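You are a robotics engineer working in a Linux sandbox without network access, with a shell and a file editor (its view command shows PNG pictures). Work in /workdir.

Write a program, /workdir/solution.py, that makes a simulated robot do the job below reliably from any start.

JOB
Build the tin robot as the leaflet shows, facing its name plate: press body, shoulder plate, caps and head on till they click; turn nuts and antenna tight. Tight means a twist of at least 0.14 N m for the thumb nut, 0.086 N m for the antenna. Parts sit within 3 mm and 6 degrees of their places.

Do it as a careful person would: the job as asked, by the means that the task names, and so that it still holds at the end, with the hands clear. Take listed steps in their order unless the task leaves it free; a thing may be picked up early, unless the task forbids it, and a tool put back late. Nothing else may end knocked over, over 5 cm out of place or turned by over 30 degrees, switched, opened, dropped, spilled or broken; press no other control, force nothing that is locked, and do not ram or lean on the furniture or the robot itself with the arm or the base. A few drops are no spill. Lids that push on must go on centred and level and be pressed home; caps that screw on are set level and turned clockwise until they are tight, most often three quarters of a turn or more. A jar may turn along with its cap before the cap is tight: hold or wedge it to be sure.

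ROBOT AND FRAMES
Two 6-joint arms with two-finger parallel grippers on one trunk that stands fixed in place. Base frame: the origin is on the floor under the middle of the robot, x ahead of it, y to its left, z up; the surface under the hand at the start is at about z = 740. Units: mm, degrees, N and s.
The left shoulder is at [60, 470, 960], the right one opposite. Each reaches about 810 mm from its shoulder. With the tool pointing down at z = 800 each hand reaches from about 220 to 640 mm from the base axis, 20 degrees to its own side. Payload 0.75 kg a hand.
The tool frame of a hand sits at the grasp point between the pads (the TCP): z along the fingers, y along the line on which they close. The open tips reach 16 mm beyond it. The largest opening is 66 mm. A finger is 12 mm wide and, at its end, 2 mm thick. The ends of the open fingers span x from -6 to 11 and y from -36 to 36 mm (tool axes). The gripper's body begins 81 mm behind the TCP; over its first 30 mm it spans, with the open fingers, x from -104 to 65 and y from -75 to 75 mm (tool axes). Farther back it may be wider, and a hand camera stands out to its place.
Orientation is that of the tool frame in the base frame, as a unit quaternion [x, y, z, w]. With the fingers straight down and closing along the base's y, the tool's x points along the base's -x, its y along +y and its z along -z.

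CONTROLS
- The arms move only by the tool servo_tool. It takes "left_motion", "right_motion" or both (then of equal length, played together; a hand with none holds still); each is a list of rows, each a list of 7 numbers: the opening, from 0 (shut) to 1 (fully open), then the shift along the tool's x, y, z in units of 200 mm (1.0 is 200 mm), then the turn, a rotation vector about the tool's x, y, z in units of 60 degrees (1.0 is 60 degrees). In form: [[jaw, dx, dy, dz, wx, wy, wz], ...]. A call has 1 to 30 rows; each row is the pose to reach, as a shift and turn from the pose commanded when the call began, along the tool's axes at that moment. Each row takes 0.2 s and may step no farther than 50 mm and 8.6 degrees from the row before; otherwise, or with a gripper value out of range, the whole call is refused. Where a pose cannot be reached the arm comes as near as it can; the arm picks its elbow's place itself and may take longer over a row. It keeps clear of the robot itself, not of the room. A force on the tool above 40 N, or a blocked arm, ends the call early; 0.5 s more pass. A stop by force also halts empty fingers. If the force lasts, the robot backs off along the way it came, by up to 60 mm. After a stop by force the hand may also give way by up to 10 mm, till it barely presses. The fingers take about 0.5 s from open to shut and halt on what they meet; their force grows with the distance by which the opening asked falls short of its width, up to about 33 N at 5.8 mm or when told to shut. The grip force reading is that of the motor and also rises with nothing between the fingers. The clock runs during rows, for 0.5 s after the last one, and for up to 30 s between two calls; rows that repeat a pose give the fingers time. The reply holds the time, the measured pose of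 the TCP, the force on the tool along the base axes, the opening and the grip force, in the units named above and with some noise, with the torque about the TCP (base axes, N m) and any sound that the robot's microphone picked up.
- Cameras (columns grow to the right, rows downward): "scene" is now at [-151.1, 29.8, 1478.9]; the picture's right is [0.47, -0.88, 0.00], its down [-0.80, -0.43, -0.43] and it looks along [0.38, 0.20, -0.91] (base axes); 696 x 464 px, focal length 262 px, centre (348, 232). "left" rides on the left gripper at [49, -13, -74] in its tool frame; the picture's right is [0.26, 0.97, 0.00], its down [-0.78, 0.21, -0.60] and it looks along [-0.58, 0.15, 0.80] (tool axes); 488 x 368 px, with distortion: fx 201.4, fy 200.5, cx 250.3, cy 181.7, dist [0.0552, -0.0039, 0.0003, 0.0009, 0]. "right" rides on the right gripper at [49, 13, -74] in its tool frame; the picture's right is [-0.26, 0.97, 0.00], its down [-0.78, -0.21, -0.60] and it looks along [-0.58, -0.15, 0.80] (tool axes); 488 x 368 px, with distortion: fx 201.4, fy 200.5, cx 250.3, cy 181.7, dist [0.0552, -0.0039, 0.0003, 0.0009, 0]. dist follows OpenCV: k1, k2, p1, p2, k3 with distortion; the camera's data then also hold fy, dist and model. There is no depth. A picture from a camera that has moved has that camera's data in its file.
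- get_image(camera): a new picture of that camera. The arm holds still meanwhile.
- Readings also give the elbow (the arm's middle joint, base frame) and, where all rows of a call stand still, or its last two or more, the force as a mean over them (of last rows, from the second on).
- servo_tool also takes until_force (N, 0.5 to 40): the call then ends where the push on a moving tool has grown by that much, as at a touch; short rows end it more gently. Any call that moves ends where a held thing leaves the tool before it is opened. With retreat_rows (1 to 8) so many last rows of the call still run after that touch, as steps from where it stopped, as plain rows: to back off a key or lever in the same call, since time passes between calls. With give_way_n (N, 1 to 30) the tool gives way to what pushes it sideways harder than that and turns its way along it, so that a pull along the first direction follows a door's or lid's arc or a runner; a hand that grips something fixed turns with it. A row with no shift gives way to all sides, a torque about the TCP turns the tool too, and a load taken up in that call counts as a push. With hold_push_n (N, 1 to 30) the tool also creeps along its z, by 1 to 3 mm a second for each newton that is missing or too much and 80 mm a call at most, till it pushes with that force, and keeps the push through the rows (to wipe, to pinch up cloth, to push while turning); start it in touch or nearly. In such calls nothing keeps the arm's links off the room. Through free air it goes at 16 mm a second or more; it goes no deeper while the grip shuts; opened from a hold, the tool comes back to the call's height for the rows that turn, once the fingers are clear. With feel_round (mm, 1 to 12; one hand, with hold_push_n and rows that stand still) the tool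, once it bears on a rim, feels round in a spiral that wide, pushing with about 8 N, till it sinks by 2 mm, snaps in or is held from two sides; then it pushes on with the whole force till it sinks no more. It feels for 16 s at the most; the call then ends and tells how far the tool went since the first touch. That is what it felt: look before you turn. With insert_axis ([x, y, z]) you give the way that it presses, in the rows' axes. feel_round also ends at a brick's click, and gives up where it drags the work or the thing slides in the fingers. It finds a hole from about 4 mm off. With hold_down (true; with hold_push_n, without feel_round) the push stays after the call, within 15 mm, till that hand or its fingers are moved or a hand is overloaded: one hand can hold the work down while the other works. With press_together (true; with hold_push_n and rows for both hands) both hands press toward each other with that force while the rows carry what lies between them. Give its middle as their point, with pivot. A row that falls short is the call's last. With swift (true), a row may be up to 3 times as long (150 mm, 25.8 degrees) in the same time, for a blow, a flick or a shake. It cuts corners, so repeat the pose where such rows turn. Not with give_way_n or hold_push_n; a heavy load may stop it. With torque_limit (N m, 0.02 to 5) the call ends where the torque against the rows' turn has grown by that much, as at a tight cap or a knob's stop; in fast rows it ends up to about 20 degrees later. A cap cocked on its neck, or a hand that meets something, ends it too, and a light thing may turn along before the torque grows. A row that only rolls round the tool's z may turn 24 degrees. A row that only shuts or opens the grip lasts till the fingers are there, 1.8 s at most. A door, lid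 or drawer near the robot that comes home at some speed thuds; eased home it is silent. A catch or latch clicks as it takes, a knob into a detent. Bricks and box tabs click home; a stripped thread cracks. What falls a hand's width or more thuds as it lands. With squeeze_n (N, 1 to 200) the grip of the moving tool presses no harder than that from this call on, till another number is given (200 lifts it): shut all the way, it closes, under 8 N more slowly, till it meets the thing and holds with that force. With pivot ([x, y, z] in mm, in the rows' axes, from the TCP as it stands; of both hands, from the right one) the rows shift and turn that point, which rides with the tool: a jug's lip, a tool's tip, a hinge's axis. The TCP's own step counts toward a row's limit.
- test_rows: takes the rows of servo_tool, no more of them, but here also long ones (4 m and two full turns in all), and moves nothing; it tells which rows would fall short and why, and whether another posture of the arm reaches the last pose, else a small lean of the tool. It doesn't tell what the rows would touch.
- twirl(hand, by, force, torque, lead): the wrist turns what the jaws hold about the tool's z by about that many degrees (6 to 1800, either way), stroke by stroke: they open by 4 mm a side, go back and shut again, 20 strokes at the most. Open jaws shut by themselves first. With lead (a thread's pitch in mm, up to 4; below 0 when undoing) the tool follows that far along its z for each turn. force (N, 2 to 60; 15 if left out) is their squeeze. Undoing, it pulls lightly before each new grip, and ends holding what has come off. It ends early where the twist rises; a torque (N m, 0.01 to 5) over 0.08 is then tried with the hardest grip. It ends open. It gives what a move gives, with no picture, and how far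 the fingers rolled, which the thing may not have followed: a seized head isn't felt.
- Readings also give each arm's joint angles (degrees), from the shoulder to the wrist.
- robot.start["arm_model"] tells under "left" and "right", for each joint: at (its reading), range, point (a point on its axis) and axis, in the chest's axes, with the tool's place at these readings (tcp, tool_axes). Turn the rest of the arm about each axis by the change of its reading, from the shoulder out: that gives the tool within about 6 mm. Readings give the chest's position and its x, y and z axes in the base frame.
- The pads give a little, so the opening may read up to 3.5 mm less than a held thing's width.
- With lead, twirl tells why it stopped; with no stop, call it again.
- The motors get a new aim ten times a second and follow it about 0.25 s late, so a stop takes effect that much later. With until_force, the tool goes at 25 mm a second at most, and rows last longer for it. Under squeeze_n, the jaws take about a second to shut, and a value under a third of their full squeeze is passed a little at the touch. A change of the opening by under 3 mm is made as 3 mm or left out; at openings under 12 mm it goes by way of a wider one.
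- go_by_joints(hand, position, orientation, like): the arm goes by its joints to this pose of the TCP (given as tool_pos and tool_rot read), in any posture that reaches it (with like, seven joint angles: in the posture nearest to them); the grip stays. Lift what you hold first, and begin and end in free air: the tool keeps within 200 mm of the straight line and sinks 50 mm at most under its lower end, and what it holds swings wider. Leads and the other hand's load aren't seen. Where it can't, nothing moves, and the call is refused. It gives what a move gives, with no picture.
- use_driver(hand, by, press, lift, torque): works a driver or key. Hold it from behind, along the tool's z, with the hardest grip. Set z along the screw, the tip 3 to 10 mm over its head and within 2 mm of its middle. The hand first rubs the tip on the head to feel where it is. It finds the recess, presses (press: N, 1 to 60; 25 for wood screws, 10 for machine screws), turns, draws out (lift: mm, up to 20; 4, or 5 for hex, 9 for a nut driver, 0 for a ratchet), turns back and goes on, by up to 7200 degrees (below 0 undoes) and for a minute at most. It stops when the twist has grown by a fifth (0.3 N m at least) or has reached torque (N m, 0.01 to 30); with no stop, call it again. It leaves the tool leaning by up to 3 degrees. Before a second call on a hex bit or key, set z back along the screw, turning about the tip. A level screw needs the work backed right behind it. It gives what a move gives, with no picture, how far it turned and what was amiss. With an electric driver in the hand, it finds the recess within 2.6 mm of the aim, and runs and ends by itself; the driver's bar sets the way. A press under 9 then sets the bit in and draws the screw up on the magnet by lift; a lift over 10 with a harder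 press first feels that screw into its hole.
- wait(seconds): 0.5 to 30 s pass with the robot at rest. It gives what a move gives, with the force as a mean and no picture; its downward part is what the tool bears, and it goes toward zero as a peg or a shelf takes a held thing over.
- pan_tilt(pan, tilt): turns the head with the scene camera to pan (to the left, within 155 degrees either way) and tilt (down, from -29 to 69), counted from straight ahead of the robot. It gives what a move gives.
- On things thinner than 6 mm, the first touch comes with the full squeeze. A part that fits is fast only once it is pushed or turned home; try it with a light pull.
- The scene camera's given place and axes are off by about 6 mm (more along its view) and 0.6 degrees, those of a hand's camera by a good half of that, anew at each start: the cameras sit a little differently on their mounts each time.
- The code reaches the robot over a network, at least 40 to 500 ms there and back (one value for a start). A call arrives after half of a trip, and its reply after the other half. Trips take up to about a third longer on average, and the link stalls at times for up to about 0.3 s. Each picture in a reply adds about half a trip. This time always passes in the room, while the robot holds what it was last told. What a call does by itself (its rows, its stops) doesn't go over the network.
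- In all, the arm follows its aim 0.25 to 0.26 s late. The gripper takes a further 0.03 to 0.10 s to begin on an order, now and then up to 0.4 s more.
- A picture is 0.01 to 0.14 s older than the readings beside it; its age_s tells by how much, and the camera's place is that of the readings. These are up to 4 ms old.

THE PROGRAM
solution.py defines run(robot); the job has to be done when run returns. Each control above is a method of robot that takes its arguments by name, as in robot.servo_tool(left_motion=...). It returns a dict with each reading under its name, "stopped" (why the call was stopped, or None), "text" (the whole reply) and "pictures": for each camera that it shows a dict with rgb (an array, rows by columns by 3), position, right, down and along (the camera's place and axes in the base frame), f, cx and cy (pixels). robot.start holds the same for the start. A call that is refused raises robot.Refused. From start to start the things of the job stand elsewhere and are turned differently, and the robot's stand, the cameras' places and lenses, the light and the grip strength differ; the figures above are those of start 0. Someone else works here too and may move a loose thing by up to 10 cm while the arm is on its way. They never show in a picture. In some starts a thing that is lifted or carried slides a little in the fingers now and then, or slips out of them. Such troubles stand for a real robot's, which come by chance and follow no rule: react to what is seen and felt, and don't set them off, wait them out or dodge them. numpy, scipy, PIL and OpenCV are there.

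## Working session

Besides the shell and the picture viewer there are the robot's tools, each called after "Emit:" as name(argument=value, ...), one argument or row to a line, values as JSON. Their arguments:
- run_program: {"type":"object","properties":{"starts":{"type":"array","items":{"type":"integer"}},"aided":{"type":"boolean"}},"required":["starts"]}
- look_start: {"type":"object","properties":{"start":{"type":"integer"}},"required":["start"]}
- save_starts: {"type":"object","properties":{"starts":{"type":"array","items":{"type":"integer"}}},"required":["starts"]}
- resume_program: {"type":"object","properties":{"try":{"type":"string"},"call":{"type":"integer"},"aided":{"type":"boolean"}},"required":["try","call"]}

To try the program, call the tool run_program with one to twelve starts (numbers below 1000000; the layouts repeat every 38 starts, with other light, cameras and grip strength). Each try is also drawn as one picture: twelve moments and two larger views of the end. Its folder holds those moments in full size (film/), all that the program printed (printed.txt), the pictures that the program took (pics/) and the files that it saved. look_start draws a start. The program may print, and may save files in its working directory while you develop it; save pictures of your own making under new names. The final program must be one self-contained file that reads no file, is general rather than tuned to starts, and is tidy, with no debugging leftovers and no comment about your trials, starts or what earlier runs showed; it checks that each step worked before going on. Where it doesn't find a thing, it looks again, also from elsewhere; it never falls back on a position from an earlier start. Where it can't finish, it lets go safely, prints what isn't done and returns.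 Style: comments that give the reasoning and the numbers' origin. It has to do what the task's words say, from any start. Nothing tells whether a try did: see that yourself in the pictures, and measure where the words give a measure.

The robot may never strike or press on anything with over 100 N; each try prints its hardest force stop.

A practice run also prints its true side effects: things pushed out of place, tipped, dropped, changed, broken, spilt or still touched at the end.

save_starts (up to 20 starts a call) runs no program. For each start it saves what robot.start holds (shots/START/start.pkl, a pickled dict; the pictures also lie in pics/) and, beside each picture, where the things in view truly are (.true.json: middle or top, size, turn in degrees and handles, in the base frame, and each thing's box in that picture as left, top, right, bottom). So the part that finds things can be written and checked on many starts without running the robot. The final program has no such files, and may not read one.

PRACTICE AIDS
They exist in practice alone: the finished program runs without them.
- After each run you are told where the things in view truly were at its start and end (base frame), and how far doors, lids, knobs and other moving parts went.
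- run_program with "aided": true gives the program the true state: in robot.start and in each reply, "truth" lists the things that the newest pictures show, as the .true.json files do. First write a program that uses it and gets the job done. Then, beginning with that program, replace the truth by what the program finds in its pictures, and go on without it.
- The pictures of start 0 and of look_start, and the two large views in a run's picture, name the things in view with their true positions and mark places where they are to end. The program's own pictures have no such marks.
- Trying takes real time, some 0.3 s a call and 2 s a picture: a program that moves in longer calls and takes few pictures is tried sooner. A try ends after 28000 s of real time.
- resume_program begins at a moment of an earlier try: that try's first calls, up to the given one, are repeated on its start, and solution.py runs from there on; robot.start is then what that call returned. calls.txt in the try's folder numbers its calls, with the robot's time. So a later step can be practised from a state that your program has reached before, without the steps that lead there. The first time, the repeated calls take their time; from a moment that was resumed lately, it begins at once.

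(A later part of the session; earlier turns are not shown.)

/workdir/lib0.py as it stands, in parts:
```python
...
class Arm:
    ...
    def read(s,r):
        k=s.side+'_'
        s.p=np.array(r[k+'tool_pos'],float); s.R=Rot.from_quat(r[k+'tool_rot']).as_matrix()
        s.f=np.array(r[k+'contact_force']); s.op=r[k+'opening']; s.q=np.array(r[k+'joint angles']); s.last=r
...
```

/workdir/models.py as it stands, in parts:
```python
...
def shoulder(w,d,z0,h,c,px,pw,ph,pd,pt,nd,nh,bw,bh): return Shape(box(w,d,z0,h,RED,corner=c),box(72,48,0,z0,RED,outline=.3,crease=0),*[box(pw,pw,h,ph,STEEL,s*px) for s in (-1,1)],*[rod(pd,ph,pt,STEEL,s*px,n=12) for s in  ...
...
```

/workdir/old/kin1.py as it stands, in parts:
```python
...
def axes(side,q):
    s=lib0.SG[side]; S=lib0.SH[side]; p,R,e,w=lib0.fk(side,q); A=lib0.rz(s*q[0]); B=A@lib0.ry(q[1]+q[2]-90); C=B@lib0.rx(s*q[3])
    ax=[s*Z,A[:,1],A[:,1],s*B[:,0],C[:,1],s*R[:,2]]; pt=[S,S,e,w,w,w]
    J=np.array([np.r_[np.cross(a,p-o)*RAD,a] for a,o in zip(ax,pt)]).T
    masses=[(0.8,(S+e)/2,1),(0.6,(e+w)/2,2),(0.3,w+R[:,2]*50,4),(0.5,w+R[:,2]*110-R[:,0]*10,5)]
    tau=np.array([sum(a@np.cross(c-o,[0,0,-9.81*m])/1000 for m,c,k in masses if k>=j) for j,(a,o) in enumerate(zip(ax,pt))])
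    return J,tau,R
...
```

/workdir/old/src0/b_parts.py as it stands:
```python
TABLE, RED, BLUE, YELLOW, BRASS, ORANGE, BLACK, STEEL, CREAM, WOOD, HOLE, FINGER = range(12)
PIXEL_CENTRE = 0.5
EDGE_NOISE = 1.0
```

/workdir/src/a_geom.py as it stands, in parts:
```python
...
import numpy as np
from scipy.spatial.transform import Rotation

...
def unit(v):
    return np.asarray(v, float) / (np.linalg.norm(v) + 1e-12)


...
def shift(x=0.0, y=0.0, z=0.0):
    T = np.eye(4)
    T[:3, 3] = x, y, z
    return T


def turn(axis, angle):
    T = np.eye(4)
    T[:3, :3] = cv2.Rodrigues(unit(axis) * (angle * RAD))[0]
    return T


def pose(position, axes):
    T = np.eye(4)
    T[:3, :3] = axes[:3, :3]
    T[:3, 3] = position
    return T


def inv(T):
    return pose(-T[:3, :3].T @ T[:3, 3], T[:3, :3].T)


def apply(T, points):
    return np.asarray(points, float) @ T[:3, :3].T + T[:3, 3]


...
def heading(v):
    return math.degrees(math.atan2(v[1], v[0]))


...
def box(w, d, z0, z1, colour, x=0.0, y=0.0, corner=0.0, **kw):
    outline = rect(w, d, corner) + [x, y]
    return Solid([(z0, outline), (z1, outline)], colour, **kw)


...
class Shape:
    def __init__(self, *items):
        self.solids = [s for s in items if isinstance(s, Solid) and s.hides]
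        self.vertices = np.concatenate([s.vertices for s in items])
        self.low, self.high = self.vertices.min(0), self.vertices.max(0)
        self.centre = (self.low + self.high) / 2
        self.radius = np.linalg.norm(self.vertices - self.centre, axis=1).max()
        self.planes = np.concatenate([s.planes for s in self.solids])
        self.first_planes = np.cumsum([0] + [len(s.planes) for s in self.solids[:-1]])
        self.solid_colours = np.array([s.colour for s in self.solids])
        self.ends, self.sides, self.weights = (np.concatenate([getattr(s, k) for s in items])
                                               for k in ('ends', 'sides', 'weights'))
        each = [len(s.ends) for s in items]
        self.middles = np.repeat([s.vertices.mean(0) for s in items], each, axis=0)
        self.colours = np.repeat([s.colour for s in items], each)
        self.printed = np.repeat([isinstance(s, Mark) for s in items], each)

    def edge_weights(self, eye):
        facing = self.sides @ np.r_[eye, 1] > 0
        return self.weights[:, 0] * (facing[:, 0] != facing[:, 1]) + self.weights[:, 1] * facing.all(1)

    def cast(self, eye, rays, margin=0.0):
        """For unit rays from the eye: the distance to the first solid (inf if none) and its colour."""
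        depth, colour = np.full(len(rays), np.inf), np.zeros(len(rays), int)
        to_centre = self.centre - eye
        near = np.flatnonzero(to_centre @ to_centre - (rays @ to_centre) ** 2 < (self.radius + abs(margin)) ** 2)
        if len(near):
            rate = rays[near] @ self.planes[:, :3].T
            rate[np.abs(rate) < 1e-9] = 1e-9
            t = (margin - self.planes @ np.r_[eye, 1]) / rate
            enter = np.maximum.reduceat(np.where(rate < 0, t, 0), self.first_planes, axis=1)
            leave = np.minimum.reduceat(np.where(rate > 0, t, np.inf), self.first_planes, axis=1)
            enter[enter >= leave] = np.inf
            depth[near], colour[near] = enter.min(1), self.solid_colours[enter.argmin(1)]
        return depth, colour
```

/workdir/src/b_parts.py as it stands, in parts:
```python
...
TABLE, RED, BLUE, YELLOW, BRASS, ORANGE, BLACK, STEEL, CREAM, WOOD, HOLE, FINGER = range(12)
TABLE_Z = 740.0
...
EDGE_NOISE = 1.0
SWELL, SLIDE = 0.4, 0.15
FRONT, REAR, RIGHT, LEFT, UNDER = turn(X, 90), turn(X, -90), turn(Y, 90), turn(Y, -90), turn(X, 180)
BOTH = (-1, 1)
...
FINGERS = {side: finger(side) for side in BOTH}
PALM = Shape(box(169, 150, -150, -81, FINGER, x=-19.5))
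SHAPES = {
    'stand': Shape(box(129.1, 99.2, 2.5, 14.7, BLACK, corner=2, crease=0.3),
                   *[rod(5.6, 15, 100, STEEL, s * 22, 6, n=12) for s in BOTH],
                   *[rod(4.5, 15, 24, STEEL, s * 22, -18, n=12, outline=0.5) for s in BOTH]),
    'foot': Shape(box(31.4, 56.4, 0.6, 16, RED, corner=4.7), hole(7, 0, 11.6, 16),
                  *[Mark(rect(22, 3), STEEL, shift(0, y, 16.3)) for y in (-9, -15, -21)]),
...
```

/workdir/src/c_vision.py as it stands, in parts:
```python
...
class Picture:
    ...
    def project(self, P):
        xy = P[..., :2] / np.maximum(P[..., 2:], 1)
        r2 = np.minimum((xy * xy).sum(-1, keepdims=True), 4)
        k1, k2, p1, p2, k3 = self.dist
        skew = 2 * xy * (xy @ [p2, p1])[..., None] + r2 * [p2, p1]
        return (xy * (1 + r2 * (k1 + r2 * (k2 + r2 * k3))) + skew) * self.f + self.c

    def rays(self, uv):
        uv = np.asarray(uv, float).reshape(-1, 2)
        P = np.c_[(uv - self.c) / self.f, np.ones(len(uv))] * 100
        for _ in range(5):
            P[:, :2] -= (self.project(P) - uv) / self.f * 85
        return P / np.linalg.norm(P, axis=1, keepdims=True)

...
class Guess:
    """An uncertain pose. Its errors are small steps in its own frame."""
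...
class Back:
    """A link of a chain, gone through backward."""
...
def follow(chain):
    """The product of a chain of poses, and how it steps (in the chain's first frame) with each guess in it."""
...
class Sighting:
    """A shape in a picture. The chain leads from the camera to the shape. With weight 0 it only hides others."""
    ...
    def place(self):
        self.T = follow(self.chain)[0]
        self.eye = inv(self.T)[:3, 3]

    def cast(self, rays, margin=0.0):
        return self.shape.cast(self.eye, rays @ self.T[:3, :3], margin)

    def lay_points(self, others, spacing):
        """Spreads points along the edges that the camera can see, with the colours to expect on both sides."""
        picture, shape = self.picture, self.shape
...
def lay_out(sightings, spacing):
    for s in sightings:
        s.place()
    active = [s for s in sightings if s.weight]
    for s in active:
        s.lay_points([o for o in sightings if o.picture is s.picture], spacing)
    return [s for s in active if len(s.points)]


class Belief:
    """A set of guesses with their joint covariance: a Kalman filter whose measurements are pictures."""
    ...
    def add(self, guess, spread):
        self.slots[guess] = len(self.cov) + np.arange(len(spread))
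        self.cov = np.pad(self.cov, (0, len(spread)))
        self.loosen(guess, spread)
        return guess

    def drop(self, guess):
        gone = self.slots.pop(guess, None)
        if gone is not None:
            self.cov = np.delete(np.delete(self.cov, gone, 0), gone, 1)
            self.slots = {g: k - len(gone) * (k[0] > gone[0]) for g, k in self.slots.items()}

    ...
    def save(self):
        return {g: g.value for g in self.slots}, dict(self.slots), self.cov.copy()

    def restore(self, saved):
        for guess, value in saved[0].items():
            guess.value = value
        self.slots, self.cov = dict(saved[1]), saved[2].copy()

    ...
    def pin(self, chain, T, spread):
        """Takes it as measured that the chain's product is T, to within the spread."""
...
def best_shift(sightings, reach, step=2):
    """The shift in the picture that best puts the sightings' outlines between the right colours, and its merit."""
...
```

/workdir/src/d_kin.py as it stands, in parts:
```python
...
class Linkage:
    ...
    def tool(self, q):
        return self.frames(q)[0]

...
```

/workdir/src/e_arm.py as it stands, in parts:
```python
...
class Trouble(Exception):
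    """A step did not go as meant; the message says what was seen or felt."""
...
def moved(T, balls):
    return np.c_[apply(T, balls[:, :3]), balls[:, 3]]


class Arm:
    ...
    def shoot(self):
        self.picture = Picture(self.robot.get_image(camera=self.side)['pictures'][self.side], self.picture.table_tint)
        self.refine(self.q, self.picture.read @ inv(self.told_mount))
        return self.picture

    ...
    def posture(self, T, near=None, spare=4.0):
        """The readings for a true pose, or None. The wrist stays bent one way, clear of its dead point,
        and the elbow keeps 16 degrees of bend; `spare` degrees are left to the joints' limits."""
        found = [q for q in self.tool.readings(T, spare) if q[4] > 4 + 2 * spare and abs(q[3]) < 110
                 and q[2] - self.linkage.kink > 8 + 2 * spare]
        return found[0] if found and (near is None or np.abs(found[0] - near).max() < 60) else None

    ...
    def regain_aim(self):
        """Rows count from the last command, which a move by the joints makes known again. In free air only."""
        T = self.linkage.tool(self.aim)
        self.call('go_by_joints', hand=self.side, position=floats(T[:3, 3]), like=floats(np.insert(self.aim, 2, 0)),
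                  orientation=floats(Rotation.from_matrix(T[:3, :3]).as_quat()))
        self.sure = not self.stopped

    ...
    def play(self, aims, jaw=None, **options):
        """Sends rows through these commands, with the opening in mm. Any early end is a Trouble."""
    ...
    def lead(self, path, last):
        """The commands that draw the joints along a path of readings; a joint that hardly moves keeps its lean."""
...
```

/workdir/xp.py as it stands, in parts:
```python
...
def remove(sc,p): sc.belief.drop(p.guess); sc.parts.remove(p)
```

```bash
cd /workdir && cat > src/f_scene.py <<'EOF'


# ---------------------------------------------------------------------------
# What the program knows of the table, and how the arms move over it.
# ---------------------------------------------------------------------------

def downward(point, yaw=0.0, pitch=0.0):
    """A tool pointing down with its camera behind it as it faces `yaw`; `pitch` swings the fingers ahead."""
    return shift(*point) @ turn(Z, yaw) @ turn(Y, 180 - pitch)


def raised(T, height):
    return shift(0, 0, height) @ T


class Part:
    """A thing on the table, in a hand or in its place; its chain leads from the base frame to it."""

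    def __init__(self, kind):
        self.kind, self.shape = kind, SHAPES[kind]
        self.guess, self.chain = None, []
        self.host = None        # The part or arm that it rides on.
        self.built = False

    @property
    def T(self):
        return follow(self.chain)[0]

    @property
    def centre(self):
        return apply(self.T, self.shape.centre)


class Scene:
    def __init__(self, robot):
        self.robot, self.belief, self.parts = robot, Belief(), []
        self.left, self.right = self.arms = [Arm(robot, side, self.belief) for side in ('left', 'right')]
        self.left.other, self.right.other = self.right, self.left
        self.fixtures = []      # The poses and shapes of what is only in the way.
        self.table = None       # The outline of the table's top, as far as it was seen.
        for arm in self.arms:
            self.belief.fit(self.fingers(arm, arm, 1.0), (14, 8, 4, 2))

    def put(self, part, host, T, spread):
        """Gives the part a new guess: T in the frame of its host, which is a part, an arm or None for the table."""
        self.belief.drop(part.guess)
        before = [] if host is None else [host.tool] if isinstance(host, Arm) else host.chain
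        # The guess stands in the part's middle; on the table it stands level, as the part can only slide and spin.
        middle = pose(apply(T, part.shape.centre), np.eye(4) if host is None else T)
        part.guess = self.belief.add(Guess(middle), spread)
        part.host, part.chain = host, [*before, part.guess, inv(middle) @ T]
        for arm in self.arms:
            arm.held = part if arm is host else None if arm.held is part else arm.held
        if part not in self.parts:
            self.parts.append(part)
        for rider in self.parts:
            if rider.host is part:
                rider.chain = part.chain + rider.chain[-2:]

    def lay(self, part, T, slack=3.0, spin=4.0):
        self.put(part, None, T, [slack, slack, 0.15, 0.1, 0.1, spin])

    def forget(self, part):
        self.belief.drop(part.guess)
        self.parts.remove(part)
        for arm in self.arms:
            arm.held = None if arm.held is part else arm.held

    # Looking.

    def fingers(self, viewer, arm, weight=0.0):
        chain = [Back(viewer.mount)] + ([] if arm is viewer else [Back(viewer.tool), arm.tool])
        return [Sighting(viewer.picture, FINGERS[s], chain + [shift(0, s * arm.opening / 2, 0)], weight) for s in BOTH]

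    def sightings(self, viewer, wanted):
        """The wanted parts as the viewer's last picture should show them, followed by all that may hide them."""
        eye = [Back(viewer.mount), Back(viewer.tool)]
        found = [Sighting(viewer.picture, part.shape, eye + part.chain) for part in wanted]
        found += [Sighting(viewer.picture, part.shape, eye + part.chain, 0.0) for part in self.parts if part not in wanted]
        found += [Sighting(viewer.picture, PALM, eye + [viewer.other.tool], 0.0)]
        return found + self.fingers(viewer, viewer) + self.fingers(viewer, viewer.other)

    def snap(self, viewer, parts, reach):
        """Shifts the guesses so that the parts cover the right colours, up to `reach` pixels away."""
        sightings = self.sightings(viewer, parts)
        offset, _ = best_shift(sightings, reach)
        first = sightings[0]
        chain = first.chain + [shift(*first.shape.centre)]
        T, cov = follow(chain)[0], self.belief.cov
        ray = viewer.picture.rays(viewer.picture.project(T[:3, 3]) + offset)[0]
        self.belief.pin(chain, pose(ray * np.linalg.norm(T[:3, 3]), T), [1.5, 1.5, 1.5, 99, 99, 99])
        self.belief.cov = cov

    def fit(self, viewers, parts, reaches=(6, 3, 2), search=0):
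        """Fits the parts to the viewers' last pictures. Returns the share of each part's edges that was found.

        A part that isn't found must not bend the calibration, so the fit is then made again without it."""
        saved = self.belief.save()
        if search:
            self.snap(viewers[0], parts, search)
        views = [self.sightings(viewer, parts) for viewer in viewers]
        jump = self.belief.fit([s for view in views for s in view], reaches)
        seen = {part: sum(view[k].seen for view in views) for k, part in enumerate(parts)}
        found = {part: sum(view[k].seen * view[k].support for view in views) / max(seen[part], 8)
                 for k, part in enumerate(parts)}
        note_fit(self, viewers, views, parts, found, seen, jump)
        good = [part for part in parts if found[part] > FOUND or seen[part] < 8]
        if len(good) < len(parts):
            self.belief.restore(saved)
            if good:
                self.belief.fit([s for viewer in viewers for s in self.sightings(viewer, good)], reaches)
        return found

    def look(self, viewers, parts, **how):
        for viewer in viewers:
            viewer.shoot()
        return self.fit(viewers, parts, **how)

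    def aimed(self, arm, point, axes, distance, spot=(0, -0.2)):
        """The tool's pose with these axes that has the point in view just beyond the fingertips."""
        return pose(point - axes[:3, :3] @ apply(arm.mount.value, unit([*spot, 1]) * distance), axes)

    # Keeping clear.

    def obstacles(self, skip=()):
        return [(part.T, part.shape) for part in self.parts
                if part not in skip and not isinstance(part.host, Arm)] + self.fixtures

    def load(self, arm):
        """The balls of what the arm holds, in the tool's axes."""
        return moved(inv(arm.T) @ arm.held.T, arm.held.shape.balls) if arm.held else np.zeros((0, 4))

    def gaps(self, arm, balls, obstacles, others=None):
        """How far each ball is from the table, the obstacles, the arm's own foot and the other arm (up to 30 mm)."""
        P, r = balls[:, :3], balls[:, 3]
        gaps = np.minimum(P[:, 2] - TABLE_Z - r, 30)
        for T, shape in obstacles:
            gaps = np.minimum(gaps, shape.gaps(apply(inv(T), P), r))
        foot = np.linalg.norm(P[:, :2] - arm.linkage.shoulder[:2], axis=1) - r - 110
        gaps = np.minimum(gaps, np.maximum(foot, P[:, 2] - r - arm.linkage.shoulder[2] - 50))
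        if others is None:
            others = np.r_[arm.other.balls(), moved(arm.other.T, self.load(arm.other))]
        if len(others):
            # The robot refuses moves that bring its arms within some 20 mm of each other.
            gaps = np.minimum(gaps, (cdist(P, others[:, :3]) - others[:, 3]).min(1) - r - 20)
        return gaps

    def free(self, arm, corners, obstacles):
        """Whether a path of readings keeps 15 mm clear of everything, or as clear as its ends allow."""
        path = [corners[0]]
        for a, b in zip(corners, corners[1:]):
            path += list(np.linspace(a, b, 2 + int((np.abs(b - a) * [10, 10, 7, 4, 4, 2]).sum() / 14))[1:])
        load, opening = self.load(arm), max(arm.opening, arm.jaw)
        balls = np.array([np.r_[arm.balls(q, opening), moved(arm.tool.at(q)[0], load)] for q in path])
        gaps = self.gaps(arm, balls.reshape(-1, 4), obstacles).reshape(len(path), -1)
        wanted = np.full(gaps.shape, 15.0)
        for end in (0, -1):
            away = np.linalg.norm(balls[..., :3] - balls[end, :, :3], axis=2)
            wanted = np.minimum(wanted, gaps[end].min() - 1.5 + 0.12 * away)
        return (gaps >= wanted).all()

    def above(self, arm, q, height, pull):
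        """The readings with the tool lifted to a height and drawn in, and drawn in more where it can't reach."""
        T = arm.tool.at(q)[0]
        inward = unit((arm.linkage.shoulder - T[:3, 3]) * [1, 1, 0])
        for more in range(0, 200, 15):
            found = arm.posture(shift(*(inward * (pull + more) + Z * max(height - T[2, 3], 0))) @ T, q, 1.0)
            if found is not None:
                return found
        return q

    def route(self, arm, goal):
        """The lowest free path: a part that slips has the least way to fall."""
        obstacles = self.obstacles()
        for height, pull in [(0, 0)] + [(h, p) for p in (0, 100, 200) for h in (815, 860, 910, 970, 1040, 1120)]:
            corners = [arm.q, self.above(arm, arm.q, height, pull), self.above(arm, goal, height, pull), goal]
            if self.free(arm, corners, obstacles):
                return corners[1:]
        return None

    def travel(self, arm, goal, jaw=None):
        """Takes the arm through free air to these readings; the other arm makes way if need be."""
        if not arm.sure:
            arm.regain_aim()
        corners = self.route(arm, goal)
        if corners is None and not self.parked(arm.other):
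            self.park(arm.other)
            corners = self.route(arm, goal)
        if corners is None:
            raise Trouble('no free way was found for the %s arm' % arm.side)
        aims, last = [], arm.q
        for q in corners:
            if np.abs(q - last).max() > 0.2 or q is goal:
                # The arm follows 0.25 s late; a repeated row keeps it from cutting the corner.
                aims += arm.lead([q], last) * (1 if q is goal else 2)
                last = q
        arm.play(aims, jaw)

    def rest_posture(self, arm):
        """High up and on the arm's own side, with the wrist rolled as it is."""
        inward = -np.sign(arm.linkage.shoulder[1])
        return np.array([arm.linkage.sign * inward * 10, -12, 100, 0, 85, arm.q[5]])

    def parked(self, arm):
        return np.abs(arm.q - self.rest_posture(arm)).max() < 4

    def park(self, arm):
        if not self.parked(arm):
            goal = self.rest_posture(arm)
            if self.route(arm, goal) is None:
                raise Trouble('the %s arm has no free way out' % arm.side)
            self.travel(arm, goal)

    def watch(self, viewer, point, subjects, worker_postures=()):
        """Brings the viewer's camera to where it sees the most of the subjects from the side, clear of the other arm."""
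        worker, obstacles = viewer.other, self.obstacles()
        others = np.concatenate([worker.balls(q) for q in [worker.q, *worker_postures]]
                                + [moved(worker.T, self.load(worker))])
        facing = heading(point - viewer.linkage.shoulder)
        sightings = [s for s in self.sightings(viewer, subjects) if s.chain[1:2] and isinstance(s.chain[1], Back)]
        places = [follow(s.chain[2:])[0] for s in sightings]
        own, options = self.fingers(viewer, viewer), []
        for yaw in facing + np.arange(-75, 76, 15):
            for pitch in (45, 30, 15, 60):
                for distance in (190, 215, 240, 280):
                    T = self.aimed(viewer, point, downward(point, yaw, pitch), distance)
                    q = viewer.posture(T)
                    if q is None or self.gaps(viewer, viewer.balls(q), obstacles, others).min() < 12:
                        continue
                    for s, place in zip(sightings, places):
                        s.chain = [inv(T @ viewer.mount.value) @ place]
                    lay_out(sightings + own, 5)
                    merit = np.sqrt([s.weights.sum() for s in sightings[:len(subjects)]]).prod() ** (1 / len(subjects))
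                    options.append((merit * (1 - np.abs(q - viewer.q).sum() / 3000), q))
                    break
        for _, q in sorted(options, key=lambda option: -option[0])[:4]:
            if self.route(viewer, q) is not None:
                self.travel(viewer, q, Arm.FULL)
                return True
        return False
EOF
python3 - <<'EOF'
s=open('/workdir/src/a_geom.py').read()
s=s.replace("from scipy.spatial.transform import Rotation","from scipy.spatial import ConvexHull\nfrom scipy.spatial.distance import cdist\nfrom scipy.spatial.transform import Rotation")
s=s.replace("""        self.printed = np.repeat([isinstance(s, Mark) for s in items], each)
""","""        self.printed = np.repeat([isinstance(s, Mark) for s in items], each)
        # Balls of 5 mm radius that fill the shape roughly, for when it is carried.
        spans = [np.linspace(a + 4, b - 4, int((b - a) / 11) + 1) if b - a > 11 else [(a + b) / 2]
                 for a, b in zip(self.low, self.high)]
        grid = np.stack(np.meshgrid(*spans), -1).reshape(-1, 3)
        grid = grid[self.gaps(grid, np.zeros(len(grid))) < 4]
        self.balls = np.c_[grid, np.full(len(grid), 5.0)]

    def gaps(self, points, radii):
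        \"\"\"How far each ball is from the shape at the least; 30 stands for more.\"\"\"
        gaps = np.full(len(points), 30.0)
        outside = np.linalg.norm(np.maximum(np.maximum(self.low - points, points - self.high), 0), axis=1)
        near = np.flatnonzero(outside - radii < 30)
        if len(near):
            heights = points[near] @ self.planes[:, :3].T + self.planes[:, 3]
            nearest = np.maximum.reduceat(heights, self.first_planes, axis=1).min(1)
            gaps[near] = np.minimum(np.where(outside[near] > 0, np.maximum(nearest, outside[near]), nearest) - radii[near], 30)
        return gaps
""")
open('/workdir/src/a_geom.py','w').write(s)
s=open('/workdir/src/b_parts.py').read()
s=s.replace("PALM = Shape(box(169, 150, -150, -81, FINGER, x=-19.5))","PALM = Shape(box(74, 150, -115, -81, FINGER), box(70, 50, -140, -81, FINGER, x=-69), box(70, 70, -220, -115, FINGER),\n             box(30, 50, -100, -68, FINGER, x=50))")
s=s.replace("SWELL, SLIDE = 0.4, 0.15","SWELL, SLIDE = 0.4, 0.15\nFOUND = 0.4")
open('/workdir/src/b_parts.py','w').write(s)
s=open('/workdir/src/c_vision.py').read()
s=s.replace("""        s.lay_points([o for o in sightings if o.picture is s.picture], spacing)""","""        s.lay_points([o for o in sightings if o.picture is s.picture and o.may_cover(s)], spacing)""")
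s=s.replace("""        self.eye = inv(self.T)[:3, 3]
""","""        self.eye = inv(self.T)[:3, 3]
        centre = apply(self.T, self.shape.centre)
        self.way, self.cone = unit(centre), math.asin(min(self.shape.radius / np.linalg.norm(centre), 1))

    def may_cover(self, other):
        return self.cone > 1.5 or self.way @ other.way > math.cos(min(self.cone + other.cone + 0.03, math.pi))
""")
open('/workdir/src/c_vision.py','w').write(s)
EOF
```

```text
(no output)
```

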